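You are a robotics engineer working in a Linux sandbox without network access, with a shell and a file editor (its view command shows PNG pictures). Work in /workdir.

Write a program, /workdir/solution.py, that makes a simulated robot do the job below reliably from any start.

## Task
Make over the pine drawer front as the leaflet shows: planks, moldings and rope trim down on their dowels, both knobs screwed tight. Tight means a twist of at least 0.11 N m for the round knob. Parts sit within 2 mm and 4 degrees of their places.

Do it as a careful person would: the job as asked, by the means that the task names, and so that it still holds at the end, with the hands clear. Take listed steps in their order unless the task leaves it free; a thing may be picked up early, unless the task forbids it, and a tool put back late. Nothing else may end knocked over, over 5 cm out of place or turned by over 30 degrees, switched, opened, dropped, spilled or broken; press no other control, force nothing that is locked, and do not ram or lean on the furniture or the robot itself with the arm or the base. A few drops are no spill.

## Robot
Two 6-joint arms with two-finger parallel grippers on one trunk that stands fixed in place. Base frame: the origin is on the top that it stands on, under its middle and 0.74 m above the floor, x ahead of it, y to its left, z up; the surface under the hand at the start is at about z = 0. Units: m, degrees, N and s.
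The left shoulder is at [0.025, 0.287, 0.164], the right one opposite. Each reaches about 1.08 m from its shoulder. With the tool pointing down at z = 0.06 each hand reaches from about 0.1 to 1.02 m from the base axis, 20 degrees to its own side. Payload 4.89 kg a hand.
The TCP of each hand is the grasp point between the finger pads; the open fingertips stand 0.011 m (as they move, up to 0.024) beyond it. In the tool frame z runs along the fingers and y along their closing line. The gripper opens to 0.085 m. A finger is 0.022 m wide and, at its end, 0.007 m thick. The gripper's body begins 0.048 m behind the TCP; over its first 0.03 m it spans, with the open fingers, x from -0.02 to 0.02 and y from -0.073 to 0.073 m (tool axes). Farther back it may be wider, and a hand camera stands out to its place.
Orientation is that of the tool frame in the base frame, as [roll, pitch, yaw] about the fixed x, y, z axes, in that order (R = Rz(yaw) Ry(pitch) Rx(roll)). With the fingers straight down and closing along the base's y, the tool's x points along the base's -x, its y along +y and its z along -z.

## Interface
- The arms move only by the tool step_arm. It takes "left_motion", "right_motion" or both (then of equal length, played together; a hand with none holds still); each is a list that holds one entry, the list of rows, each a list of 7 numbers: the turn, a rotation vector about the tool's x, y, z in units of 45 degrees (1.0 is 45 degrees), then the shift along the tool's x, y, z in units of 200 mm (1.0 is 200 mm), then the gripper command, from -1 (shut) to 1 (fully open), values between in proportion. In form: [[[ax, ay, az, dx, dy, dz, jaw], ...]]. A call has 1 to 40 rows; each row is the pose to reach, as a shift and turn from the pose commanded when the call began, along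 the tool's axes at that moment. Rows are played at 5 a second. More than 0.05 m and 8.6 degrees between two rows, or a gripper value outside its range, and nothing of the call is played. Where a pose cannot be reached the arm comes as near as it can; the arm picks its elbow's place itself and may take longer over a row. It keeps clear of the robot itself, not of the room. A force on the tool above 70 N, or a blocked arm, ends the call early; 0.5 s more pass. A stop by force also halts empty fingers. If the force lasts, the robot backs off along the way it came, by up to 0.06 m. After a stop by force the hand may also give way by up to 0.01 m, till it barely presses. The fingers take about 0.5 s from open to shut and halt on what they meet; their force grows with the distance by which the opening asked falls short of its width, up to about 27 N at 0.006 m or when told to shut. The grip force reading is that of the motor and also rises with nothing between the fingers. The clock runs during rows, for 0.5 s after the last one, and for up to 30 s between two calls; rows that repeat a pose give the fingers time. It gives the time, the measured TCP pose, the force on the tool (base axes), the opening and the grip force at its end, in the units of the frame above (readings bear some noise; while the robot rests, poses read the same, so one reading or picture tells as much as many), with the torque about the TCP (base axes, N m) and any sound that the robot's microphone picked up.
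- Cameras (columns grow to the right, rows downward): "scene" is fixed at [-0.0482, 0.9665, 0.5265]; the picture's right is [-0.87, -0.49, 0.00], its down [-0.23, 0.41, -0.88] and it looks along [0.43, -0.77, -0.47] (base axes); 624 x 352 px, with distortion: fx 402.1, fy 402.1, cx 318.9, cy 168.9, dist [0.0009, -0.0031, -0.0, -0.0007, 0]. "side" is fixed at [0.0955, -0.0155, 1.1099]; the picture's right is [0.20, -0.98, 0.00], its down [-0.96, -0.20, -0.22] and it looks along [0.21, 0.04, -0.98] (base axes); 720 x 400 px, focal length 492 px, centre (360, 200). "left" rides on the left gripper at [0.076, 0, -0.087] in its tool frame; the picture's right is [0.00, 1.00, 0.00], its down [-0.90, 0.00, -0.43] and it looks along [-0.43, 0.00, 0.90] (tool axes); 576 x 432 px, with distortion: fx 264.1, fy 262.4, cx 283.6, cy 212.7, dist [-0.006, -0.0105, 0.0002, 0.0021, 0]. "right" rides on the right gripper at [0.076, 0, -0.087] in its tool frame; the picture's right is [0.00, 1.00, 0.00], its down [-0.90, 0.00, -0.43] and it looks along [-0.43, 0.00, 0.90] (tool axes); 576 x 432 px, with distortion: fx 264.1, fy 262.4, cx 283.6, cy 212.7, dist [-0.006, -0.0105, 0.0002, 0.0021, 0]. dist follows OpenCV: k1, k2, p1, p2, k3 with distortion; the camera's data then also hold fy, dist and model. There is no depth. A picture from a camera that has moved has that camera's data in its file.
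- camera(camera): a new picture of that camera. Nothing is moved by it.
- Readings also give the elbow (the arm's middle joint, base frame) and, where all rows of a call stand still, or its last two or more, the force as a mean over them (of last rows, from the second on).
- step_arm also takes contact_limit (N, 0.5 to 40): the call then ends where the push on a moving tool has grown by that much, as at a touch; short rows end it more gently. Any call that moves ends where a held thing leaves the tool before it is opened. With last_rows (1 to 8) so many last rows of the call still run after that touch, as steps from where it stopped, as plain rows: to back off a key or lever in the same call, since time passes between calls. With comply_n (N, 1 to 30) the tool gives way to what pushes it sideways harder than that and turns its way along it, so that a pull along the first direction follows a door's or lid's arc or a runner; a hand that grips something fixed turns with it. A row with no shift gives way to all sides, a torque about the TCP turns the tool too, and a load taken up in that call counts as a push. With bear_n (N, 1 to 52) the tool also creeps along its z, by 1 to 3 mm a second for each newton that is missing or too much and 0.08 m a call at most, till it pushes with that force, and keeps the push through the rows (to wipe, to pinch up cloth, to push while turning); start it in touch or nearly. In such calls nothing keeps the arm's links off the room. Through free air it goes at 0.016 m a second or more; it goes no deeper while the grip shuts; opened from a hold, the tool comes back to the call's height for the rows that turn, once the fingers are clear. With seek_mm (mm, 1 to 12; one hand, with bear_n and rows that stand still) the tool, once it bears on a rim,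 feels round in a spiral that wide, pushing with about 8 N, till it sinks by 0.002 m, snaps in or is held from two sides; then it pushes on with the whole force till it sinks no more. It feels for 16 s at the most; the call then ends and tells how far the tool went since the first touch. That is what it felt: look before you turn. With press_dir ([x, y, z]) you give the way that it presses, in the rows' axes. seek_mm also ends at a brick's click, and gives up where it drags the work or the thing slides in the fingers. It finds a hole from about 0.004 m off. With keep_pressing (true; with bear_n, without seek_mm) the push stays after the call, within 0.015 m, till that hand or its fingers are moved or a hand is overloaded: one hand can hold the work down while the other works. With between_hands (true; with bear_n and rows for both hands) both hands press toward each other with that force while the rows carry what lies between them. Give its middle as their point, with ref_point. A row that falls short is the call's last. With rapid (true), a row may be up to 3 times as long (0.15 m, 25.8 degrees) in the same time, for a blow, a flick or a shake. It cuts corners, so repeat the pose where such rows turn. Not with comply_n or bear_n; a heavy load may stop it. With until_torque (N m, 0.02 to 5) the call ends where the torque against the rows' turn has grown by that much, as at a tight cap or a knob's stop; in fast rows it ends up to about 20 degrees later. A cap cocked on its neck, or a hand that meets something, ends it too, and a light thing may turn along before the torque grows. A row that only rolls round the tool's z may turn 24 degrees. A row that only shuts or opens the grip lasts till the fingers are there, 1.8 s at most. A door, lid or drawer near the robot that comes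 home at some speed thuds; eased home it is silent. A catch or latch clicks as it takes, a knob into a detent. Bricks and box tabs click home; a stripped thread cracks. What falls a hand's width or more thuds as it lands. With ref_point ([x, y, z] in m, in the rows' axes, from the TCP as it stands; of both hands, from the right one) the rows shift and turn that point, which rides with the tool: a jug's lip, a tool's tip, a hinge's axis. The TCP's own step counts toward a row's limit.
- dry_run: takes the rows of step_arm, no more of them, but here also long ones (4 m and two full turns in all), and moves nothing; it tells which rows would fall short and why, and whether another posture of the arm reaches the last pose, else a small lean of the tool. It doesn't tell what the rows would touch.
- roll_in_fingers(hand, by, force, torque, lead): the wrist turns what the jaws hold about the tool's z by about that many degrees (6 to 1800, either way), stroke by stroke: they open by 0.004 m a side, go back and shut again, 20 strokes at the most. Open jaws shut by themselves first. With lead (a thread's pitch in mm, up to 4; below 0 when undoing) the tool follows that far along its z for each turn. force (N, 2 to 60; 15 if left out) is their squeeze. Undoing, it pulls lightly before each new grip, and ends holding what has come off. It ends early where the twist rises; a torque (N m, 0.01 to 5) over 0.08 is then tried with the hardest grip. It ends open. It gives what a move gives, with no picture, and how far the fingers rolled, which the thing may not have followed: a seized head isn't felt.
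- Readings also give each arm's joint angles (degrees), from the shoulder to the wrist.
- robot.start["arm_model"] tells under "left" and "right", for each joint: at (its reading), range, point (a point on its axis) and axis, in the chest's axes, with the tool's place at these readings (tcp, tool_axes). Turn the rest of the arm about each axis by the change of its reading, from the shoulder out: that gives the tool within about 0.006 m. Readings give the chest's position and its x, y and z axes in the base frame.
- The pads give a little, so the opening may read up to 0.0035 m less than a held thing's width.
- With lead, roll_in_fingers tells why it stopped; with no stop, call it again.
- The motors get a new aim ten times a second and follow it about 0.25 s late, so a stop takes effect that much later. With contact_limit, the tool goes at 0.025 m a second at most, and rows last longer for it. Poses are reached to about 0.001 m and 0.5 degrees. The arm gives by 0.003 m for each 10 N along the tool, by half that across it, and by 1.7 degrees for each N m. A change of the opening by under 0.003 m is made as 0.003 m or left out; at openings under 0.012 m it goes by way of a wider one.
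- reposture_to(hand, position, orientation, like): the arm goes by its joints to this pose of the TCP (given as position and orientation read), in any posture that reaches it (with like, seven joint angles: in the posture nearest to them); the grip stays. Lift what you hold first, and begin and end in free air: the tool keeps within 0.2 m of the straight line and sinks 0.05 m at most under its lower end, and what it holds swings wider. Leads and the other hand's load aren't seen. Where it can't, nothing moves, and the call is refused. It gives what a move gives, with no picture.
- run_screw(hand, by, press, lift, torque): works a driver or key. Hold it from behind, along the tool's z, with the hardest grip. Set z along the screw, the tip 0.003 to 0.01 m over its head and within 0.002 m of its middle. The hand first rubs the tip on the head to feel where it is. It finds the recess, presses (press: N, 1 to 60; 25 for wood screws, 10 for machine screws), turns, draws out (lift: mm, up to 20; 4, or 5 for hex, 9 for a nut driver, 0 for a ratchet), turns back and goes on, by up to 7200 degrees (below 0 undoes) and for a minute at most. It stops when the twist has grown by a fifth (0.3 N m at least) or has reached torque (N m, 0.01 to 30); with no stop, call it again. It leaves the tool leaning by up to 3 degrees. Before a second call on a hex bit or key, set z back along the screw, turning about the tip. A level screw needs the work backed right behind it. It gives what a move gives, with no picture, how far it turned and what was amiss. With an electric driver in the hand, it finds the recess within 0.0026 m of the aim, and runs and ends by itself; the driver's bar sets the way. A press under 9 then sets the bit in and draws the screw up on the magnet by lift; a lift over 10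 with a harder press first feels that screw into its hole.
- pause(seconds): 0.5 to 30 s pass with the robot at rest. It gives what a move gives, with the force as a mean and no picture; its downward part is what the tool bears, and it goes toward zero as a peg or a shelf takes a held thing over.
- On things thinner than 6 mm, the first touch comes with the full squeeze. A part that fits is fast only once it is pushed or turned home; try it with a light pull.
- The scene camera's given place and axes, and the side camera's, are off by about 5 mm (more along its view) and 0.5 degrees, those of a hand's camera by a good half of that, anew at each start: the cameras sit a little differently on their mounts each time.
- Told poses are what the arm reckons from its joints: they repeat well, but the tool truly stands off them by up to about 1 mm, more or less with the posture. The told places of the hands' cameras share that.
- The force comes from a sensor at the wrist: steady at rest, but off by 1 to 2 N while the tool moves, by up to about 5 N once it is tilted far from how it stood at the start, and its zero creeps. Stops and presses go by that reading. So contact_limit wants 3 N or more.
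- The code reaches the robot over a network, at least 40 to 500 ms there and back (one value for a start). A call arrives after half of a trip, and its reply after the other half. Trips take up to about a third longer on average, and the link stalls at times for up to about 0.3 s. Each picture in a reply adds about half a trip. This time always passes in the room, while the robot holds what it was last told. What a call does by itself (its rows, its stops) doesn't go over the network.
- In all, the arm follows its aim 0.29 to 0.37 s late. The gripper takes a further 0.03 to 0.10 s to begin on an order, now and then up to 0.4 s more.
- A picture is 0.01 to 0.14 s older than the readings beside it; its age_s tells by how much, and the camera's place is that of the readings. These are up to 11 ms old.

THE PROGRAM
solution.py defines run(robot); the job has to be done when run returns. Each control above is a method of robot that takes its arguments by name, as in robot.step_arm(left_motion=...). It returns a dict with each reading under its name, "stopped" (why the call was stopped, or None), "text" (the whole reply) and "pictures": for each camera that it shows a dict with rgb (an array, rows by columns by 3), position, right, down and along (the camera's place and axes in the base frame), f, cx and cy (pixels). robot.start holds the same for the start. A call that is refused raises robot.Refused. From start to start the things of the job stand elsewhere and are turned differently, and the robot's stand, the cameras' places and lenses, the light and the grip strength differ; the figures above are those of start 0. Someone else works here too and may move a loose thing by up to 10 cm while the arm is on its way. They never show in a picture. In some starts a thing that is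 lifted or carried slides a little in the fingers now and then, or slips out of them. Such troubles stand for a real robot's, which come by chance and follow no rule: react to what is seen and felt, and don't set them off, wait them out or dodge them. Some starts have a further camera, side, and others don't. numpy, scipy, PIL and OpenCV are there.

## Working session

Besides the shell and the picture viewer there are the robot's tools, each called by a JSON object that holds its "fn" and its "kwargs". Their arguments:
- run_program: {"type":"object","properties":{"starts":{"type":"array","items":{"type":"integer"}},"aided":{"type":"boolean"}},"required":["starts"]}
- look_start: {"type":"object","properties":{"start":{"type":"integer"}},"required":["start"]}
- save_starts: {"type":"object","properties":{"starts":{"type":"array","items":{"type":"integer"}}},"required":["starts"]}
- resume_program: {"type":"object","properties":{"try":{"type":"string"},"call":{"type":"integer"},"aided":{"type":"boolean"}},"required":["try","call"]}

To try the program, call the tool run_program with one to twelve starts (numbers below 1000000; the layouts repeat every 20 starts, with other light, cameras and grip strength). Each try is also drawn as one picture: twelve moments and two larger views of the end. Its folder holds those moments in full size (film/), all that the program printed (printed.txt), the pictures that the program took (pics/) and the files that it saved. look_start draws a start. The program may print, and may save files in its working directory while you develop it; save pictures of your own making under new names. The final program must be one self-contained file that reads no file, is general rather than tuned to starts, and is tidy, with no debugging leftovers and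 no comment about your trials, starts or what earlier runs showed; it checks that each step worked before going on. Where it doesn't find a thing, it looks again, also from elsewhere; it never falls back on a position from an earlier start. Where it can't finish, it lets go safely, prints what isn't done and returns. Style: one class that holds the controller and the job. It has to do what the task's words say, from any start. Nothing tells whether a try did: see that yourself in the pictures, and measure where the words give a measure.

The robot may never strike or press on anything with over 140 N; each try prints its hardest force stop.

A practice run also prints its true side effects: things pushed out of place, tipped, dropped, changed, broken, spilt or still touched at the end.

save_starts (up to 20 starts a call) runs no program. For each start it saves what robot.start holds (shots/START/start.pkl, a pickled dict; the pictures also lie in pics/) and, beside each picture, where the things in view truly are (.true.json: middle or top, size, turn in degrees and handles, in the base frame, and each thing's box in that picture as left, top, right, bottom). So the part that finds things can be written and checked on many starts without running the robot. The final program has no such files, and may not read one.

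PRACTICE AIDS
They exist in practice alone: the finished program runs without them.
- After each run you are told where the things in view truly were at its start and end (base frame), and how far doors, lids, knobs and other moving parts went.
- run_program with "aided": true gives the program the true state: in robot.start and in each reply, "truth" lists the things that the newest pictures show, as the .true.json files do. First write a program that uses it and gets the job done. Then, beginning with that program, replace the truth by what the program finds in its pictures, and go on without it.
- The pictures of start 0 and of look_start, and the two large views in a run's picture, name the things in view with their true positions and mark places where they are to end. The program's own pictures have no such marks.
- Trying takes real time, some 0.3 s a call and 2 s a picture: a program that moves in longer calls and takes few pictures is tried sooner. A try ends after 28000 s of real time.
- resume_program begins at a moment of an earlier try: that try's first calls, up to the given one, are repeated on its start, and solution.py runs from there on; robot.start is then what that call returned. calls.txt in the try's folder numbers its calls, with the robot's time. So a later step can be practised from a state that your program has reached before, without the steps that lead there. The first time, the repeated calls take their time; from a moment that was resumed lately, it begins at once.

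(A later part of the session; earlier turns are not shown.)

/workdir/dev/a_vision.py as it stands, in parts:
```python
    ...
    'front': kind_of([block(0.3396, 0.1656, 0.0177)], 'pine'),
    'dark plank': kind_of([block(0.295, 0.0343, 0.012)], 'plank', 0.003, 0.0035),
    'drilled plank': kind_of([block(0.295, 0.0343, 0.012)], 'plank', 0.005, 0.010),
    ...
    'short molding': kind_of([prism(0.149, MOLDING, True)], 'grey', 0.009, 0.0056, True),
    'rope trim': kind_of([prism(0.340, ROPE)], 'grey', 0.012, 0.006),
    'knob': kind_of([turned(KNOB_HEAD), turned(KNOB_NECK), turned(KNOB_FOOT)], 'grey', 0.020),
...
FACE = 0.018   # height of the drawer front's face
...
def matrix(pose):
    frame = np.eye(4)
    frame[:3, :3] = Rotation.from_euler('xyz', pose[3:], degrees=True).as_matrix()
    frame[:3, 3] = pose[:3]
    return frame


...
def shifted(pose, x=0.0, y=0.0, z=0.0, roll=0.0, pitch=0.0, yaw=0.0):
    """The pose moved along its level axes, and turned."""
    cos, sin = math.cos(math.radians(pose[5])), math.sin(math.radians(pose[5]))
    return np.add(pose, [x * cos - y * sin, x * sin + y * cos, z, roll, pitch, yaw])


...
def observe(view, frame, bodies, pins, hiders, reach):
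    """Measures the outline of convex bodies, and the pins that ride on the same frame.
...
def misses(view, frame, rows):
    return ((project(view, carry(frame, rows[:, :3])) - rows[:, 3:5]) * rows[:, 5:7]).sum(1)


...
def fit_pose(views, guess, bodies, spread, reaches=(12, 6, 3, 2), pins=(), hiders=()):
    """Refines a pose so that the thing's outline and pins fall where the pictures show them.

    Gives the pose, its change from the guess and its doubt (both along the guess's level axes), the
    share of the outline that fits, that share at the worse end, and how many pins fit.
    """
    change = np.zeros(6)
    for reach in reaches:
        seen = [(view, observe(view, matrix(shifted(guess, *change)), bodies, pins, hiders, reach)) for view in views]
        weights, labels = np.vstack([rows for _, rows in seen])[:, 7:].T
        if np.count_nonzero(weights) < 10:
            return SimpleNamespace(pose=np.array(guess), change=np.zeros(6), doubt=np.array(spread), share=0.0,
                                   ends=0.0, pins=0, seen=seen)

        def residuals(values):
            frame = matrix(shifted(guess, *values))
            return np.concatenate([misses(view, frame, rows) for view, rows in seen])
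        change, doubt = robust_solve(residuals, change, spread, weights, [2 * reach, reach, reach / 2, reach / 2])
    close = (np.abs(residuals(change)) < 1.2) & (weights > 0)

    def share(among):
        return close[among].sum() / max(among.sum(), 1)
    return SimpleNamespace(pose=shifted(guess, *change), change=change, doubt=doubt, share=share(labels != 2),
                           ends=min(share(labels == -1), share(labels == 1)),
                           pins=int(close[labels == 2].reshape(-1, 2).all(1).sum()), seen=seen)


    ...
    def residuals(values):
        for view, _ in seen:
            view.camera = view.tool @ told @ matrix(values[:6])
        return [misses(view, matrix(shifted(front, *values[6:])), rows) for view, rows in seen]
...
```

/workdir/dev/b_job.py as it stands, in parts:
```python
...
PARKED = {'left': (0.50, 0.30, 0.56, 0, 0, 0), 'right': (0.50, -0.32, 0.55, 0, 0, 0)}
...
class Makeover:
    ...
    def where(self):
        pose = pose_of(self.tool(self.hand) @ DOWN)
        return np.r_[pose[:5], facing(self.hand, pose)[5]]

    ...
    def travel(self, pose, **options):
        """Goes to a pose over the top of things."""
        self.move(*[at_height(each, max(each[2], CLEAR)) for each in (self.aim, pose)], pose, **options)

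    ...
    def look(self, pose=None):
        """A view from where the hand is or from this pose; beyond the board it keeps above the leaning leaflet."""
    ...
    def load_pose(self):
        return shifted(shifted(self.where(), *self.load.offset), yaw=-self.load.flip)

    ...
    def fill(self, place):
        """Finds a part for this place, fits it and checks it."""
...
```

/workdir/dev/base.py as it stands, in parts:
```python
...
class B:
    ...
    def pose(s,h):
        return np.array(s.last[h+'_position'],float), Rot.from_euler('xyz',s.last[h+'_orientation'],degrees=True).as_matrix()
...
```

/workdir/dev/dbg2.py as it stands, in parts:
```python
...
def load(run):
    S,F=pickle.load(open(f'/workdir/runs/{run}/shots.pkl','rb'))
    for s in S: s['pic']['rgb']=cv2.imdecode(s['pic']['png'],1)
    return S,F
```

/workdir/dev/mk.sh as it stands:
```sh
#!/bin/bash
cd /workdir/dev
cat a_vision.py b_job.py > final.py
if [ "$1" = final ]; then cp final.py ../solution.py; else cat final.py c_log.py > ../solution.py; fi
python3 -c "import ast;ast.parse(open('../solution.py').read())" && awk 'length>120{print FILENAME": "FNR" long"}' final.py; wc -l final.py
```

```bash
cd /workdir/dev; cat b_job.py
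```

```text
def find_room(clearance, kind, near):
    """The level pose, close to near, that leaves a thing of this kind the most free board round it."""
    spots = []
    for yaw in (0, 90):
        line = np.ones((max(int(0.9 * kind.length / CELL), 1), 1), np.uint8)
        room = np.minimum(cv2.erode(clearance, line.T if yaw else line), kind.width / 2 + 0.03)
        score = room - 0.03 * np.linalg.norm(GRID - near[:2], axis=2)
        cell = np.unravel_index(np.argmax(score), score.shape)
        spots.append((score[cell], [*GRID[cell], BOARD_TOP, 0, 0, yaw]))
    return np.array(max(spots)[1])


# ---------------------------------------------------------------- the arms

DOWN = np.diag([-1.0, 1.0, -1.0, 1.0])   # from a hand's pose to its tool frame
SIDES = {'left': 1, 'right': -1}
PARKED = {'left': (0.50, 0.30, 0.56, 0, 0, 0), 'right': (0.50, -0.32, 0.55, 0, 0, 0)}
OPEN = 0.085
CAMERA = 0.076   # how far a hand's camera stands behind its TCP
CLEAR = 0.11     # a TCP this high passes over all that is on the board
CARRY = 0.062    # height of a carried bar's underside

SURVEYS = [   # (x, y on the hand's own side, z) of the pictures that chart the board
    [(0.46, 0.36, 0.25), (0.46, 0.10, 0.25), (0.30, 0.10, 0.25), (0.30, 0.36, 0.25)],
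    [(0.52, 0.41, 0.31), (0.52, 0.20, 0.31), (0.40, 0.03, 0.28), (0.27, 0.20, 0.28), (0.30, 0.41, 0.28)],
]
SIGHTINGS = [   # (x, y, z, pitch, yaw) over the drawer front, to calibrate a camera
    (0.05, 0, 0.165, 25, 0), (0.02, -0.1, 0.095, 0, 0), (0, -0.07, 0.095, 0, 90),
    (0, 0.07, 0.095, 0, -90), (0.02, 0.1, 0.095, 0, 0),
]
PROBES = [(0, 0), (0.0017, 0), (-0.0017, 0), (0, 0.0013), (0, -0.0013), (0.0034, 0), (-0.0034, 0)]
TIGHT = 0.18     # N m, with a margin over the 0.11 that is asked for
ATTEMPTS = 7


def heading(hand, pose):
    """The yaw at which the wrist is in the middle of its range, with the hand at this place."""
    reach = np.subtract(pose[:2], [0.06, 0.42 * SIDES[hand]])
    return math.degrees(math.atan2(reach[1], reach[0]) + SIDES[hand] * math.asin(0.133 / max(np.hypot(*reach), 0.14)))


def facing(hand, pose, period=360.0):
    """The level pose with its yaw changed by whole periods, so that the wrist is turned least."""
    middle = heading(hand, pose)
    return np.r_[pose[:3], 0, 0, middle + wrap(pose[5] - middle, period)]


def at_height(pose, z):
    return np.r_[pose[:2], z, pose[3:]]


class Makeover:
    """Controls the hands, one at a time, and does the job. A check that fails raises RuntimeError."""

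    def __init__(self, robot):
        self.robot, self.reading = robot, robot.start
        self.told = {hand: np.linalg.inv(self.tool(hand)) @ camera_frame(robot.start['pictures'][hand])
                     for hand in SIDES}
        self.mounts = {}      # calibrated camera mounts
        self.hand = 'right'   # the hand at work; the other is parked
        self.aim, self.opening = self.where(), OPEN
        self.board = self.front = self.clearance = None
        self.loose = None     # charted parts; None while the chart is out of date
        self.load = None      # the part in the hand
        self.doubted = np.zeros(2)
        self.surveys = 0
        self.seated = []

    # ------------------------------------------------------------ moving

    def tool(self, hand):
        return matrix(np.r_[self.reading[hand + '_position'], self.reading[hand + '_orientation']])

    def where(self):
        pose = pose_of(self.tool(self.hand) @ DOWN)
        return np.r_[pose[:5], facing(self.hand, pose)[5]]

    def move(self, *stops, opening=None, step=0.035, rest=1, **guard):
        """Goes through these poses and rests for some rows. With a contact_limit, tells whether it touched."""
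        self.opening = self.opening if opening is None else opening
        path = [self.aim]
        for stop in stops:
            change = np.subtract(stop, path[-1])
            count = math.ceil(max(np.linalg.norm(change[:3]) / step, np.linalg.norm(change[3:]) / 7.5) - 0.01)
            path += list(np.linspace(path[-1], stop, count + 1)[1:])
        path = path[1:] + [path[-1]] * max(rest, len(path) == 1)
        for first in range(0, len(path), 22):
            back = np.linalg.inv(matrix(self.aim) @ DOWN)
            frames = [back @ matrix(pose) @ DOWN for pose in path[first:first + 22]]
            rows = [np.r_[Rotation.from_matrix(frame[:3, :3]).as_rotvec(degrees=True) / 45, frame[:3, 3] / 0.2,
                          2 * self.opening / OPEN - 1].tolist() for frame in frames]
            self.reading = self.robot.step_arm(**{self.hand + '_motion': [rows]}, **guard)
            self.aim = path[first + len(rows) - 1]
            if self.reading['stopped']:
                self.aim = self.where()
                if guard and 'as much as was asked' in self.reading['stopped']:
                    return True
                raise RuntimeError(self.reading['stopped'])
        error = self.where() - self.aim
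        if np.linalg.norm(error[:3]) > 0.006 or np.abs(error[3:]).max() > 3:
            raise RuntimeError('the hand did not get to its goal')
        if stops and not guard:
            self.aim = self.aim + 0.3 * error   # learns the arm's steady offset
        return False

    def settle(self, pose):
        """Goes to a pose exactly; a small hop frees the joints from sticking."""
        self.move(pose)
        for _ in range(4):
            error = self.where() - pose
            if np.abs(error[:2]).max() < 0.0003 and np.abs(error[3:]).max() < 0.16:
                return
            self.aim = self.aim + 0.5 * error
            self.move(shifted(pose, z=0.003), pose)

    def touch(self, *stops, force=4.5, step=0.002):
        """Goes slowly through these poses till it meets something, and gives the TCP's height."""
        self.move(*stops, step=step, rest=0, contact_limit=force)
        return self.where()[2]

    def travel(self, pose, **options):
        """Goes to a pose over the top of things."""
        self.move(*[at_height(each, max(each[2], CLEAR)) for each in (self.aim, pose)], pose, **options)

    def use(self, hand):
        if hand != self.hand:
            self.travel(PARKED[self.hand])
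            self.hand = hand
            self.aim, self.opening = self.where(), OPEN

    def bring(self, pose):
        """Carries the load to a pose, turning it over the middle of the board, away from the leaflet."""
        start, middle = at_height(self.aim, max(self.aim[2], pose[2])), self.board.pose[0]
        end = at_height(pose, start[2])
        self.move(start, np.r_[middle, start[1:]], np.r_[middle, end[1:]], end, pose, rest=2)

    # ------------------------------------------------------------ looking

    def look(self, pose=None):
        """A view from where the hand is or from this pose; beyond the board it keeps above the leaning leaflet."""
        if pose is not None:
            beyond = pose[0] - self.board.pose[0] - 0.175 if self.board else 0
            self.travel(at_height(pose, max(pose[2], 0.06 + 1.1 * beyond)), opening=OPEN, rest=2)
        picture = self.robot.camera(camera=self.hand)['pictures'][self.hand]
        return make_view(picture, self.hand, self.tool(self.hand), self.mounts.get(self.hand, self.told[self.hand]),
                         self.reading[self.hand + '_opening'])

    def seated_at(self, place):
        return pose_of(matrix(self.front) @ matrix(place.pose))

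    def survey(self):
        """Charts the board with both hands, and finds the drawer front and the loose parts."""
        views = []
        for hand in ('left', 'right'):
            self.use(hand)
            views += [self.look([x, 0.03 + SIDES[hand] * y, z, 0, 0, 0]) for x, y, z in SURVEYS[self.surveys % 2]]
        self.surveys += 1
        self.board = find_board(views) or self.board
        if self.board is None:
            raise RuntimeError('the work board is not seen')
        tints = chart(views, BOARD_TOP + FACE + 0.006 * bool(self.seated))
        solid = tints['pine'] + bool(self.seated) * (tints['plank'] + tints['grey'])
        fronts = find_footprints(solid * ~self.board.foreign, KINDS['front'].length, KINDS['front'].width, 1)
        if not fronts:
            raise RuntimeError('the drawer front is not seen')
        if self.seated:
            self.front = np.r_[fronts[0][:5], self.front[5] + wrap(fronts[0][5] - self.front[5], 180)]
            self.measure_front(views, 0.01, (10, 6, 3, 2))
        else:
            self.calibrate(fronts[0])
            for view in views:
                view.camera = view.tool @ self.mounts[view.hand]
        self.take_stock(views)

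    def calibrate(self, guess):
        """Finds which way round the bare drawer front lies and, by it, how the cameras sit on the hands."""
        across = np.r_[guess[:2], 0, 0, 0, wrap(guess[5] + 90, 180)]
        for hand in [hand for hand in ('right', 'left') if hand not in self.mounts]:
            self.use(hand)
            fits = [fit_bare_front(self.look(shifted(across, x, y, z, 0, pitch, yaw)), guess)
                    for x, y, z, pitch, yaw in SIGHTINGS]
            mount, guess, share = fit_mount(fits, self.told[hand])
            if share < 0.7:
                raise RuntimeError('the pictures of the drawer front do not agree')
            self.mounts[hand] = mount
        fit = fit_bare_front(self.look(shifted(across, 0.02, 0, 0.15)), guess)
        if fit.pins < 3:
            raise RuntimeError("the drawer front's dowels are not seen")
        self.front = np.r_[fit.pose[:2], BOARD_TOP, 0, 0, fit.pose[5]]

    def measure_front(self, views, spread=0.003, reaches=(8, 4, 2), hiders=()):
        """Brings the drawer front's pose up to date, by its outline and its free pins."""
        bodies = KINDS['front'].bodies + [carry(matrix(place.pose), body) for place in self.seated
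                                          for body in KINDS[place.name].bodies]
        fit = fit_pose(views, self.front, bodies, (spread, spread, 0, 0, 0, 300 * spread), reaches, ALL_PINS, hiders)
        if fit.share < 0.5 or fit.doubt[:2].max() > 0.001:
            raise RuntimeError('the drawer front is not where it was')
        self.front = fit.pose

    def take_stock(self, views):
        """Lists the loose parts, also those on top of the drawer front, and charts the free room."""
        on_front = gap(self.front, KINDS['front'].length, KINDS['front'].width, GRID) < 0
        ground, unexplained = BOARD_TOP + FACE * on_front, 1.0 * ~self.board.foreign
        fixed = {tint: np.zeros(ground.shape, bool) for tint in TINTS}
        for place in self.seated:
            kind, pose = KINDS[place.name], self.seated_at(place)
            under = gap(pose, kind.length, kind.width, GRID) < 0.003
            ground[under] = np.maximum(ground[under], pose[2] + kind.height)
            fixed[kind.tint] |= under
        self.loose = []
        for names, length, width in FAMILIES:
            kind = KINDS[names[-1]]
            count = sum(place.name in names for place in PLACES[len(self.seated):])
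            layer = chart(views, ground + 0.75 * kind.height)[kind.tint] * np.where(fixed[kind.tint], 0.45, 1)
            for pose in find_footprints(layer * unexplained, length, width, count):
                pose[2] = ground[gap(pose, length / 3, width / 2, GRID) < 0].max()
                mark = mark_of(views, pose, names[0]) if len(names) > 1 else 0
                self.loose.append(SimpleNamespace(names=names, pose=pose, mark=mark))
                unexplained[gap(pose, kind.length, kind.width, GRID) < 0.002] = 0
        tints = chart(views, BOARD_TOP + 0.006)
        bare = cv2.blur(tints['board'], (3, 3)) + cv2.blur(tints['table'], (3, 3)) > 0.5
        on_board = gap(self.board.pose, self.board.length, self.board.width, GRID) < 0.02
        self.clearance = CELL * cv2.distanceTransform(np.uint8(bare & on_board & ~on_front), cv2.DIST_L2, 5)

    def inspect(self, charted):
        """Measures a charted part from over both its ends; gives None if it isn't there."""
        kind = KINDS[charted.names[0]]
        over = shifted(facing(self.hand, charted.pose, 180), z=CLEAR - BOARD_TOP)
        reach = max(kind.length / 2 - 0.025, 0.03)
        views = [self.look(shifted(over, CAMERA + side * reach, side * 0.025)) for side in (-1, 1)]
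        name = charted.names[0 if len(charted.names) == 1 or mark_of(views, charted.pose, charted.names[0]) > 1 else 1]
        kind = KINDS[name]
        turn = 0 if name == 'knob' else 5
        supported = gap(self.board.pose, self.board.length, self.board.width, charted.pose) < -0.012
        for flat in (True, False) if supported and charted.pose[2] <= BOARD_TOP else (False,):
            spread = (0.02, 0.02, 0, 0, 0, turn) if flat else (0.02, 0.02, 0.006, turn, turn, turn)
            fits = [fit_pose(views, shifted(charted.pose, yaw=flip), kind.bodies, spread, (14, 8, 4, 2, 2))
                    for flip in (0, 180)[:1 + kind.mitred]]
            fit = max(fits, key=lambda fit: fit.share + fit.ends)
            if fit.share > 0.6 and fit.ends > 0.4:
                return SimpleNamespace(name=name, kind=kind, pose=fit.pose, flat=flat)
        return None

    def find(self, name):
        """Measures charted parts, the likeliest first, till one is of this kind."""
        candidates = [charted for charted in self.loose if name in charted.names]
        for charted in sorted(candidates, key=lambda each: each.mark * (-1 if name == each.names[0] else 1)):
            self.use('left' if charted.pose[1] > self.board.pose[1] + 0.12 else 'right')
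            part = self.inspect(charted)
            if part and part.name == name:
                self.loose = [other for other in self.loose if other is not charted]
                return part
        raise RuntimeError(f'no {name} is found')

    # ------------------------------------------------------------ handling

    def grip_pose(self, part, goal):
        """Where to grip a part, so that the fingers have room and the wrist can turn it to the goal."""
        kind = part.kind
        pose = shifted(part.pose, z=kind.grip + fingertip(kind.width))
        if part.name == 'knob':
            def room(yaw):
                tips = [shifted(np.r_[pose[:5], yaw], y=side * 0.034) for side in (-1, 1)]
                return min(self.clearance[tuple(np.round((tip[:2] - GRID[0, 0]) / CELL).astype(int))] for tip in tips)
            return facing(self.hand, np.r_[pose[:5], max(range(0, 180, 15), key=room)], 180)
        if not kind.mitred:
            return facing(self.hand, pose, 180)

        def strain(flip):
            return max(abs(wrap(each[5] + flip - heading(self.hand, each))) for each in (pose, goal))
        return facing(self.hand, shifted(pose, yaw=min((0, 180), key=strain)))

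    def pick(self, part, goal):
        """Takes a part by its middle and lifts it."""
        kind, pose = part.kind, self.grip_pose(part, goal)
        self.travel(shifted(pose, z=0.045), opening=kind.width + 0.012)
        height = self.touch(pose, step=0.005)
        if height > pose[2] + 0.004:
            raise RuntimeError(f'a finger met something beside the {part.name}')
        self.settle(at_height(pose, max(pose[2], height - 0.0005)))
        self.check_unmoved(part)
        self.move(opening=kind.width - 0.003 if part.name == 'knob' else 0, rest=4)
        hand = self.where()
        part.offset = carry(np.linalg.inv(matrix(hand)), part.pose[:3]) * [1, 0, 1]
        part.flip = 180 * round((hand[5] - part.pose[5]) / 180)
        self.load = part
        if not kind.width - 0.008 < self.reading[self.hand + '_opening'] < kind.width + 0.003:
            raise RuntimeError(f'the {part.name} is not gripped well')
        if self.move(shifted(self.aim, z=0.012), step=0.003, rest=0, contact_limit=6):
            self.let_go()
            raise RuntimeError(f'the {part.name} is stuck')
        self.move(at_height(self.aim, max(self.aim[2] + 0.02, CARRY - part.offset[2])), step=0.02, rest=2)

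    def check_unmoved(self, part):
        """A last look before the fingers shut. A place that was measured twice alike is trusted."""
        spread = (0.004, 0.004, 0, 0, 0, 0) if part.name == 'knob' else (0, 0.004, 0, 0, 0, 2)
        fit = fit_pose([self.look()], part.pose, part.kind.bodies, spread, (16, 8, 4, 2))
        moved = fit.share < 0.4 or np.abs(fit.change[:2]).max() > 0.0012 or abs(fit.change[5]) > 0.5
        if moved and part.flat and np.linalg.norm(self.doubted - part.pose[:2]) > 0.002:
            self.doubted = part.pose[:2]
            raise RuntimeError(f'the {part.name} has moved')

    def load_pose(self):
        return shifted(shifted(self.where(), *self.load.offset), yaw=-self.load.flip)

    def check_level(self):
        """A bar that droops is not held by its middle."""
        fit = fit_pose([self.look()], self.load_pose(), self.load.kind.bodies, (0, 0.001, 0.002, 0, 4, 1), (12, 6, 3, 2))
        if abs(fit.change[4]) > 3.5:
            raise RuntimeError(f'the {self.load.name} hangs askew')

    def holding(self, pose):
        """The hand's pose that puts its load at this pose."""
        period = 360 if self.load.kind.mitred else 180
        return shifted(facing(self.hand, shifted(pose, yaw=self.load.flip), period), *-self.load.offset)

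    def let_go(self):
        self.move(opening=min(self.load.kind.width + 0.008, OPEN), rest=3)
        self.load = None
        self.move(shifted(self.aim, z=0.03))

    def lay_aside(self):
        """Lays the load down where it lay before or, if that was not the bare board, on a free spot."""
        part = self.load
        spot = part.pose if part.flat else find_room(self.clearance, part.kind, part.pose)
        pose = facing(self.hand, self.holding(spot), 180)
        self.bring(at_height(pose, CARRY + 0.02 * (part.name == 'knob') - part.offset[2]))
        self.touch(shifted(pose, z=-0.008), force=4, step=0.004)
        self.let_go()

    def lower_onto_pins(self, place, goal, entry):
        """Lowers the load till it is less than entry above its seat, feeling round for the holes if need be."""
        tips = FACE + place.pin[2][1] - place.pose[2]
        outward = np.r_[matrix(self.front)[:3, :3] @ place.outward, 0, 0, 0]
        for x, y in PROBES:
            pose = shifted(goal, x, y)
            self.move(at_height(self.aim, max(self.aim[2], goal[2] + tips + 0.011)))
            self.settle(shifted(pose, z=tips + 0.011) + 0.003 * outward)
            if self.touch(shifted(pose, z=tips + 0.0015), shifted(pose, z=-0.002)) < goal[2] + entry:
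                return
        raise RuntimeError(f'the {place.name} does not go onto its pins')

    def viewpoint(self, place, pose):
        """This pose of the hand, moved to where its camera sees the place's pins and the drawer front's end."""
        inward = -matrix(self.front)[:3, :3] @ place.outward * (KINDS[place.name].width / 2 + 0.022)
        extent = KINDS['front'].width if place.outward[0] else KINDS['front'].length
        return shifted(pose, 0.1 - extent / 2) + np.r_[inward, 0, 0, 0]

    def set_bar(self, place):
        """Sets the bar in the hand on its pins, and lets go."""
        self.check_level()
        self.bring(self.viewpoint(place, self.holding(at_height(self.seated_at(place), CARRY))))
        self.measure_front([self.look()], hiders=[carry(matrix(self.load_pose()), self.load.kind.bodies[0])])
        goal = self.holding(self.seated_at(place))
        self.move(at_height(goal, self.aim[2]))
        self.lower_onto_pins(place, goal, self.load.kind.entry)
        self.let_go()

    def set_knob(self, place):
        """Stands the knob in the hand on its stud; gives the hand's pose there."""
        stud = np.r_[self.seated_at(place)[:5], heading(self.hand, self.seated_at(place))]
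        self.load.flip = 0
        self.bring(shifted(self.holding(stud), 0.04, z=0.045))
        self.move(shifted(self.holding(stud), 0.04, z=0.02), rest=2)
        view = self.look()
        pixel, match = find_pin(view, matrix(at_height(stud, BOARD_TOP + FACE)), STUD, 6)
        if match < 0.75:
            raise RuntimeError('the stud is not where it was')
        stud[:2] = on_plane(view, pixel, BOARD_TOP + FACE + STUD[2][1])[:2]
        goal = self.holding(stud)
        beside = goal + shifted(np.r_[0, 0, 0, 0, 0, self.front[5]], 0.025) * [1, 1, 0, 0, 0, 0]
        self.move(at_height(beside, self.aim[2]), shifted(beside, z=0.008))
        height = self.touch(shifted(beside, z=-0.009))
        if height < goal[2] - 0.007:
            raise RuntimeError('the knob has slid in the fingers')
        self.lower_onto_pins(place, at_height(goal, height), 0.0071)
        return at_height(goal, self.aim[2])

    def screw_tight(self, pose, seat):
        """Screws the knob under the hand home, and lets go."""
        self.load, self.opening = None, KINDS['knob'].width + 0.014
        for _ in range(7):
            self.reading = self.robot.roll_in_fingers(hand=self.hand, by=720, force=20, torque=TIGHT, lead=1.0)
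            self.aim = self.where()
            if self.reading['stopped']:
                break
            self.settle(at_height(pose, seat + KINDS['knob'].grip + fingertip(KINDS['knob'].width)))
        tight = 'torque asked for' in (self.reading['stopped'] or '')
        self.move(shifted(self.aim, z=0.04))
        if not tight:
            raise RuntimeError('the knob did not come tight')

    def press_home(self, place):
        """Presses on a part with the shut fingers, and checks that its top is where it belongs."""
        kind = KINDS[place.name]
        top = shifted(facing(self.hand, self.seated_at(place), 180), z=kind.height + fingertip(0))
        reach = place.span + 0.035 * (place.name == 'drilled plank')
        self.travel(shifted(top, -reach, z=0.03), opening=0)
        for _ in range(2):
            heights = []
            for x in sorted({-reach, reach}):
                self.move(shifted(self.aim, z=0.02), shifted(top, x, z=0.02), shifted(top, x, z=0.012))
                heights.append(self.touch(shifted(top, x, z=-0.007), force=5 if place.name == 'knob' else 12) - top[2])
            if np.abs(heights).max() < 0.0018:
                return self.move(shifted(self.aim, z=0.03))
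        raise RuntimeError(f'the {place.name} is not down')

    # ------------------------------------------------------------ the job

    def fill(self, place):
        """Finds a part for this place, fits it and checks it."""
        if self.loose is None:
            self.survey()
        part, goal = self.find(place.name), self.seated_at(place)
        miss = np.abs(part.pose[:3] - goal[:3])
        if place.name == 'knob' and miss[:2].max() < 0.003:
            pose = self.grip_pose(part, goal)
            self.travel(pose, opening=part.kind.width + 0.012)
            self.screw_tight(pose, goal[2])
        elif miss.max() > 0.003:
            self.pick(part, goal)
            if not part.flat:
                raise RuntimeError(f'the {place.name} lay askew and is laid flat first')
            if place.name == 'knob':
                self.screw_tight(self.set_knob(place), goal[2])
            else:
                self.set_bar(place)
        self.press_home(place)
        self.seated.append(place)
        try:
            above = at_height(facing(self.hand, self.seated_at(place), 180), CLEAR)
            self.measure_front([self.look(self.viewpoint(place, above))])
        except RuntimeError:
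            self.seated.pop()
            raise

    def recover(self):
        """Frees the hand and raises it; the board is then charted anew."""
        self.loose = None
        for step in (self.unload, self.withdraw):
            try:
                step()
            except (RuntimeError, self.robot.Refused) as trouble:
                print(f'While making way: {trouble}')

    def unload(self):
        if self.load and self.reading[self.hand + '_opening'] > 0.003:
            self.lay_aside()

    def withdraw(self):
        if self.load:
            self.let_go()
        self.move(at_height(self.aim, max(self.aim[2], CLEAR + 0.02)))

    def run(self):
        for place in PLACES:
            for _ in range(ATTEMPTS):
                try:
                    self.fill(place)
                    break
                except (RuntimeError, self.robot.Refused) as trouble:
                    print(f'{place.name}: {trouble}')
                    self.recover()
            else:
                break
        self.travel(PARKED[self.hand])
        left = [place.name for place in PLACES[len(self.seated):]]
        print('Not done: ' + ', '.join(left) if left else 'The drawer front is made over.')


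def run(robot):
    Makeover(robot).run()
```

```bash
cd /workdir/dev; cat c_log.py dbg2.py show.py; ls /workdir /workdir/runs
```

```text
# ======================= development logging (not part of the final program)
import pickle as _pickle, time as _time, traceback as _tb
_L = open('log.txt', 'w'); _SHOTS = []; _J = [None]
def _mm(p): return np.round(np.asarray(p, float) * [1e3, 1e3, 1e3, 1, 1, 1], 2).tolist()
def _log(*a):
    print('[%.0f]' % _J[0].reading['time'], *a, file=_L, flush=True)
def _wrap(name, after=None):
    f = getattr(Makeover, name)
    def g(self, *a, **k):
        if after is None: _log('>', name, *[getattr(x, 'name', x if isinstance(x, str) else '') for x in a])
        try: r = f(self, *a, **k)
        except RuntimeError as e:
            if not getattr(e, 'told', 0): e.told = 1; _log('  !!', name, e)
            raise
        if after: after(self, r, *a, **k)
        return r
    setattr(Makeover, name, g)
for _n in 'survey calibrate find pick check_unmoved check_level set_bar set_knob screw_tight press_home lay_aside recover let_go'.split():
    _wrap(_n)
def _after_touch(self, r, *stops, **k):
    h = self.hand; R = self.reading
    _log('  touch', 'above end %.1f' % ((r - stops[-1][2]) * 1e3), 'stopped' if R['stopped'] else 'free', _mm(self.where()), 'off', _mm(self.where() - stops[-1])[:2], R[h + '_wrist_force'], R[h + '_opening'])
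_wrap('touch', _after_touch)
_wrap('take_stock', lambda self, r, v: [_log('  stock', c.names[0], _mm(c.pose), '%.1f' % c.mark) for c in self.loose])
_wrap('inspect', lambda self, r, c: _log('  inspected', r and (r.name, _mm(r.pose), r.flat)))
_wrap('measure_front', lambda self, r, *a, **k: None)
_fit = fit_pose
def fit_pose(views, guess, bodies, spread, *a, **k):
    f = _fit(views, guess, bodies, spread, *a, **k)
    _log('  fit', [getattr(v, 'n', -1) for v in views], 'chg', _mm(f.change), 'doubt', _mm(f.doubt)[:3], 'share %.2f ends %.2f pins %d' % (f.share, f.ends, f.pins))
    _FITS.append(dict(views=[getattr(v, 'n', -1) for v in views], guess=guess, bodies=bodies, spread=spread, a=a, k=k, pose=f.pose))
    return f
_FITS = []
_fm = fit_mount
def fit_mount(fits, told):
    r = _fm(fits, told); _log('  mount', _mm(pose_of(np.linalg.inv(told) @ r[0])), _mm(r[1]), r[2]); return r
_mo = mark_of
def mark_of(*a):
    r = _mo(*a); _log('  mark', a[2], '%.2f' % r); return r
_look = Makeover.look
def _look2(self, *a, **k):
    v = _look(self, *a, **k); v.n = len(_SHOTS) - 1
    _SHOTS[-1].update(hand=self.hand, mount=self.mounts.get(self.hand, self.told[self.hand]), read={k: x for k, x in self.reading.items() if k not in ('pictures', 'text', 'truth')}, seated=len(self.seated), front=self.front)
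    return v
Makeover.look = _look2
class _Robot:
    def __init__(self, r): self.r = r; self.start = r.start; self.Refused = r.Refused; self.calls = 0
    def camera(self, camera):
        self.calls += 1
        o = self.r.camera(camera=camera); p = dict(o['pictures'][camera]); p['png'] = cv2.imencode('.png', p.pop('rgb'))[1]
        _SHOTS.append(dict(pic=p, truth=o.get('truth'), call=self.calls)); return o
    def step_arm(self, **k):
        self.calls += 1
        o = self.r.step_arm(**k)
        for l in o['text'].split('\n'):
            if any(w in l for w in ('sound', 'thud', 'click', 'crack', 'short by', 'heard')): _log('  text', self.calls, l[:200])
        return o
    def roll_in_fingers(self, **k):
        self.calls += 1
        o = self.r.roll_in_fingers(**k); h = k['hand']
        _log('  roll', self.calls, o['stopped'], o.get('fingers rolled'), o[h + '_position'], o[h + '_opening'], [l for l in o['text'].split('\n') if 'sound' in l or 'crack' in l]); return o
def run(robot):
    R = _Robot(robot); j = _J[0] = Makeover(R)
    _f = j.fill
    def fill(place):
        _log('=== fill', place.name, 'call', R.calls, 'shot', len(_SHOTS)); _f(place)
    j.fill = fill
    try: j.run()
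    finally: _pickle.dump((_SHOTS, _FITS), open('shots.pkl', 'wb'))
from a_vision import *
import pickle, time
np.set_printoptions(precision=4,suppress=True,linewidth=200)
TOLD=np.eye(4); TOLD[:3,:3]=Rotation.from_matrix(np.c_[[0,1,0],[-0.9026,0,-0.4305],[-0.4305,0,0.9026]]).as_matrix(); TOLD[:3,3]=[0.0765,0,-0.087]
def mm(p): return np.round(np.asarray(p)*[1e3,1e3,1e3,1,1,1],2).tolist()
def view_of(s,mount=None):
    h=s['hand'];st=s['read']
    return make_view(s['pic'],h,matrix(np.r_[st[h+'_position'],st[h+'_orientation']]),s['mount'] if mount is None else mount,st[h+'_opening'])
def draw(view,items=(),rows=None,k=2,gain=1.5,mask=True,text=''):
    im=np.clip(view.image*gain,0,255).astype(np.uint8)[...,::-1]
    im=cv2.resize(im,None,fx=k,fy=k,interpolation=cv2.INTER_CUBIC)
    P=lambda p:tuple(int(x) for x in np.round(((p+0.5)*k-0.5)*16))
    if mask:
        cs,_=cv2.findContours(cv2.resize(view.gripper.astype(np.uint8),None,fx=k,fy=k),cv2.RETR_LIST,cv2.CHAIN_APPROX_SIMPLE); cv2.drawContours(im,cs,-1,(255,100,0),1)
    for bodies,pose in items:
      for corners in bodies:
        _,at,_,_=outline(view,corners,matrix(pose))
        for p in at:
            if np.abs(p).max()<2000: cv2.circle(im,P(p),8,(0,255,255),-1,cv2.LINE_AA,4)
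    if rows is not None:
        for r in rows:
            if r[7]>0: cv2.circle(im,P(r[3:5]),10 if r[8]!=2 else 30,(0,0,255),-1 if r[8]!=2 else 1,cv2.LINE_AA,4)
    im=cv2.rotate(im,cv2.ROTATE_180)
    cv2.putText(im,text,(4,16),0,0.55,(0,255,255),1)
    return im
def sheet(ims,cols,f='/workdir/pics/m1.png',sc=1):
    ims=list(ims)
    while len(ims)%cols: ims.append(ims[0]*0)
    a=np.vstack([np.hstack(ims[i:i+cols]) for i in range(0,len(ims),cols)])
    if sc!=1: a=cv2.resize(a,None,fx=sc,fy=sc,interpolation=cv2.INTER_AREA)
    cv2.imwrite(f,a)
def load(run):
    S,F=pickle.load(open(f'/workdir/runs/{run}/shots.pkl','rb'))
    for s in S: s['pic']['rgb']=cv2.imdecode(s['pic']['png'],1)
    return S,F
from dbg2 import *
import sys
# show.py cols scale run:i,j,k ...   (draws the last fit that used each shot)
ims=[]
for a in sys.argv[3:]:
    run,idx=a.split(':'); S,F=load(run)
    for i in idx.split(','):
        plain=i.endswith('p'); i=int(i.rstrip('p')); v=view_of(S[i]); f=[f for f in F if i in f['views']]
        ims.append(draw(v,[(f[-1]['bodies'],f[-1]['pose'])] if f and not plain else [],mask=False,text=f'{run} {i}'))
sheet(ims,int(sys.argv[1]),sc=float(sys.argv[2]))
/workdir:
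dev
pics
runs
shots
showtruth.py
solution.py
start0

/workdir/runs:
002_start0
003_start6
004_start1
005_start1
006_start1
006_start4
007_start20
007_start21
007_start22
007_start23
007_start25
007_start27
007_start28
007_start29
007_start35
007_start36
008_start0
008_start1
008_start2
008_start3
009_start1
010_start1
011_start1
```

View /workdir/start0/pics/000_side.png

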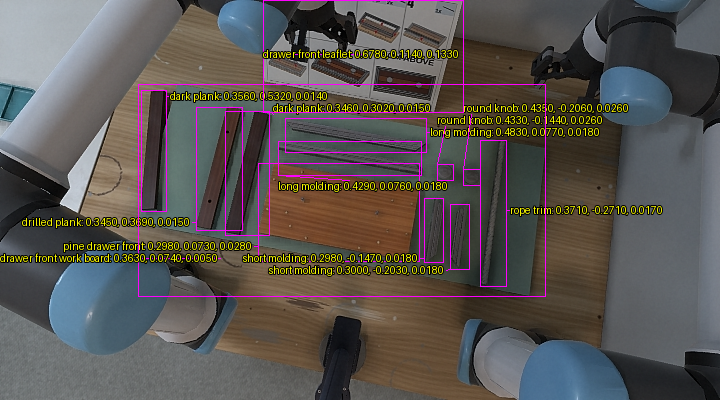

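```bash
cd /workdir; cat start0/pics/000_side.true.json 2>/dev/null | head -c 3000; ls shots | head -30; cat showtruth.py; tail -60 runs/008_start1/log.txt
```

```text
0
1
10
11
12
13
14
15
16
17
18
19
2
3
4
5
6
7
8
9
import json,glob,pickle,sys
for s in range(20):
    st=pickle.load(open(f'shots/{s}/start.pkl','rb'))
    print('=== start',s, st['left_position'],st['left_orientation'],st['right_position'],st['right_orientation'],st['chest position'], list(st['pictures']), st['pictures']['scene']['position'], st['pictures']['left']['rgb'].shape, st['pictures']['left']['f'])
    seen={}
    for f in glob.glob(f'shots/{s}/pics/*.true.json'):
        for t in json.load(open(f))['things']:
            seen[(t['name'],tuple(t['centre']))]=t
    for k in sorted(seen):
        t=seen[k]; print('  ',t['name'],t['centre'],t['size'],t['yaw'],t['tilt'],t['foot_top_z'], {a:b for a,b in t.items() if a not in('name','centre','size','yaw','tilt','foot_top_z','box')} or '')
[337]   fit [43, 44] chg [0.78, -2.04, 0.0, 0.0, 0.0, -0.93] doubt [0.3, 0.07, 0.0] share 0.65 ends 0.25 pins 0
[337]   fit [43, 44] chg [1.03, 2.36, 0.0, 0.0, 0.0, -0.81] doubt [0.18, 0.06, 0.0] share 0.77 ends 0.76 pins 0
[337]   inspected ('long molding', [428.32, 74.88, 9.0, 0.0, 0.0, 266.89], True)
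[337] > pick long molding 
[342]   touch above end -0.1 free [428.7, 75.2, 41.8, -0.1, -0.2, 86.7] off [0.38, 0.32] [-0.1, 0.1, 0.3] 0.0343
[349] > check_unmoved long molding
[349]   fit [45] chg [0.0, -0.16, 0.0, 0.0, 0.0, 0.19] doubt [0.0, 0.05, 0.0] share 0.79 ends 0.00 pins 0
[355] > set_bar long molding
[355] > check_level
[355]   fit [46] chg [0.0, -0.34, -0.66, 0.0, -0.29, 0.05] doubt [0.0, 0.05, 0.43] share 0.98 ends 0.00 pins 0
[357]   fit [47] chg [-0.31, -0.59, 0.0, 0.0, 0.0, 0.09] doubt [0.04, 0.1, 0.0] share 0.71 ends 0.00 pins 4
[370]   touch above end 5.6 stopped [241.4, 84.4, 63.5, -0.0, -0.1, 87.2] off [0.08, 0.37] [-0.4, -0.1, 1.1] 0.0216
[370] > let_go
[373] > press_home long molding
[379]   touch above end 7.6 stopped [236.2, -16.0, 68.4, -0.1, 0.1, 87.2] off [-0.21, -0.29] [0.0, 0.0, 1.3] 0.0
[384]   touch above end 7.4 stopped [246.9, 184.3, 68.2, 0.0, 0.0, 87.2] off [0.65, 0.26] [-0.1, 0.0, 2.2] 0.0
[388]   fit [48] chg [-0.02, 0.12, 0.0, 0.0, 0.0, -0.03] doubt [0.04, 0.07, 0.0] share 0.85 ends 0.00 pins 5
[388] === fill short molding call 221 shot 49
[388] > find short molding
[394]   fit [49, 50] chg [3.7, 1.49, 0.0, 0.0, 0.0, -0.61] doubt [0.36, 0.09, 0.0] share 0.46 ends 0.15 pins 0
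[394]   fit [49, 50] chg [1.1, -1.38, 0.0, 0.0, 0.0, -0.57] doubt [0.16, 0.06, 0.0] share 0.75 ends 0.94 pins 0
[394]   inspected ('short molding', [279.03, -193.43, 9.0, 0.0, 0.0, 356.6], True)
[394] > pick short molding 
[399]   touch above end 0.2 free [278.7, -193.2, 42.1, 0.1, -0.1, -3.4] off [-0.33, 0.23] [-0.5, 0.1, 0.3] 0.0341
[406] > check_unmoved short molding
[406]   fit [51] chg [0.0, 0.3, 0.0, 0.0, 0.0, 0.49] doubt [0.0, 0.06, 0.0] share 0.82 ends 0.68 pins 0
[411] > set_bar short molding
[411] > check_level
[411]   fit [52] chg [0.0, 0.15, -0.15, 0.0, -2.53, -0.22] doubt [0.0, 0.07, 0.4] share 0.83 ends 0.47 pins 0
[420]   fit [53] chg [0.02, 0.36, 0.0, 0.0, 0.0, -0.05] doubt [0.07, 0.08, 0.0] share 0.61 ends 0.00 pins 2
[432]   touch above end 5.0 stopped [313.7, 240.2, 63.4, 0.0, 0.2, 177.1] off [-0.49, 0.44] [-0.1, 0.2, 1.3] 0.0216
[432] > let_go
[435] > press_home short molding
[440]   text 252 right hand out of reach, approached as far as the arm can: row 2 (row 2: the arm would meet the other arm; short by 0.001 m and 8.0 degrees)
[442]   !! press_home the hand did not get to its goal
[442] > recover
[443] === fill short molding call 253 shot 54
[443] > survey
[449]   !! survey the hand did not get to its goal
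[449] > recover
[450] === fill short molding call 256 shot 54
[450] > survey
[451]   !! survey the hand did not get to its goal
[451] > recover
[452] === fill short molding call 258 shot 54
[452] > survey
[453]   !! survey the hand did not get to its goal
[453] > recover
[454] === fill short molding call 260 shot 54
[454] > survey
[455]   !! survey the hand did not get to its goal
[455] > recover
[456] === fill short molding call 262 shot 54
[456] > survey
[457]   !! survey the hand did not get to its goal
[457] > recover
[458] === fill short molding call 264 shot 54
[458] > survey
[459]   !! survey the hand did not get to its goal
[459] > recover
```

```bash
cd /workdir/dev; python3 - <<'E'
import re
a=open('a_vision.py').read(); b=open('b_job.py').read()
def rep(s,o,n):
    assert s.count(o)==1,(s.count(o),o); return s.replace(o,n)
a=rep(a,"""    change = np.zeros(6)
    for reach in reaches:""","""    change, spread = np.zeros(7), np.r_[spread, 0.7]   # the last value is how many pixels thinner it looks
    for reach in reaches:""")
a=rep(a,"seen = [(view, observe(view, matrix(shifted(guess, *change)), bodies, pins, hiders, reach)) for view in views]",
"frame = matrix(shifted(guess, *change[:6]))\n        seen = [(view, observe(view, frame, bodies, pins, hiders, reach)) for view in views]")
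a=rep(a,"""            return SimpleNamespace(pose=np.array(guess), change=np.zeros(6), doubt=np.array(spread), share=0.0,
                                   ends=0.0, pins=0, seen=seen)""","""            return SimpleNamespace(pose=np.array(guess), change=np.zeros(6), doubt=spread[:6], share=0.0, ends=0.0,
                                   pins=0, seen=seen)""")
a=rep(a,"""            frame = matrix(shifted(guess, *values))
            return np.concatenate([misses(view, frame, rows) for view, rows in seen])""","""            trial = matrix(shifted(guess, *values[:6]))
            return np.concatenate([misses(view, trial, rows) for view, rows in seen]) - values[6] * (labels != 2)""")
a=rep(a,"close = (np.abs(residuals(change)) < 1.2) & (weights > 0)","close = (np.abs(residuals(change)) < 1.4) & (weights > 0)")
a=rep(a,"""    return SimpleNamespace(pose=shifted(guess, *change), change=change, doubt=doubt, share=share(labels != 2),
                           ends=min(share(labels == -1), share(labels == 1)),""","""    return SimpleNamespace(pose=shifted(guess, *change[:6]), change=change[:6], doubt=doubt[:6], bias=change[6],
                           share=share(labels != 2), ends=min(share(labels == -1), share(labels == 1)),""")
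a=rep(a,"'plank', 0.003, 0.0035)","'plank', 0.004, 0.0035)")
a=rep(a,"'grey', 0.012, 0.006)","'grey', 0.004, 0.0155)")
b=rep(b,"""        if np.linalg.norm(error[:3]) > 0.006 or np.abs(error[3:]).max() > 3:
            raise RuntimeError('the hand did not get to its goal')
        if stops and not guard:""","""        if stops and (np.linalg.norm(error[:3]) > 0.006 or np.abs(error[3:]).max() > 3):
            self.aim = self.where()
            raise RuntimeError('the hand did not get to its goal')
        if stops and not guard:""")
b=rep(b,"""        fit = fit_pose([self.look()], self.load_pose(), self.load.kind.bodies, (0, 0.001, 0.002, 0, 4, 1), (12, 6, 3, 2))
""","""        fit = fit_pose([self.look()], self.load_pose(), self.load.kind.bodies, (0, 0.001, 0.002, 0, 4, 1))
""")
b=rep(b,"tips = FACE + place.pin[2][1] - place.pose[2]","tips = max(FACE + place.pin[2][1] - place.pose[2], entry - 0.0015)")
b=rep(b,"""        self.travel(PARKED[self.hand])
        left =""","""        self.attempt(lambda: self.travel(PARKED[self.hand]), 'parking')
        left =""")
b=rep(b,"""        self.loose = None
        for step in (self.unload, self.withdraw):
            try:
                step()
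            except (RuntimeError, self.robot.Refused) as trouble:
                print(f'While making way: {trouble}')
""","""        self.loose = None
        self.attempt(self.unload, 'laying aside')
        self.attempt(self.withdraw, 'withdrawing')
""")
b=rep(b,"""    def recover(self):""","""    def attempt(self, step, name):
        \"\"\"Tells whether a step passed its checks.\"\"\"
        try:
            step()
        except (RuntimeError, self.robot.Refused) as trouble:
            print(f'{name}: {trouble}')
            return False
        return True

    def recover(self):""")
b=rep(b,"""                try:
                    self.fill(place)
                    break
                except (RuntimeError, self.robot.Refused) as trouble:
                    print(f'{place.name}: {trouble}')
                    self.recover()
""","""                if self.attempt(lambda: self.fill(place), place.name):
                    break
                self.recover()
""")
open('a_vision.py','w').write(a); open('b_job.py','w').write(b)
c=open('c_log.py').read()
c=rep(c,"% (f.share, f.ends, f.pins))","% (f.share, f.ends, f.pins), 'bias %.2f' % getattr(f, 'bias', 0))")
open('c_log.py','w').write(c)
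E
./mk.sh
```

```text
985 final.py
```

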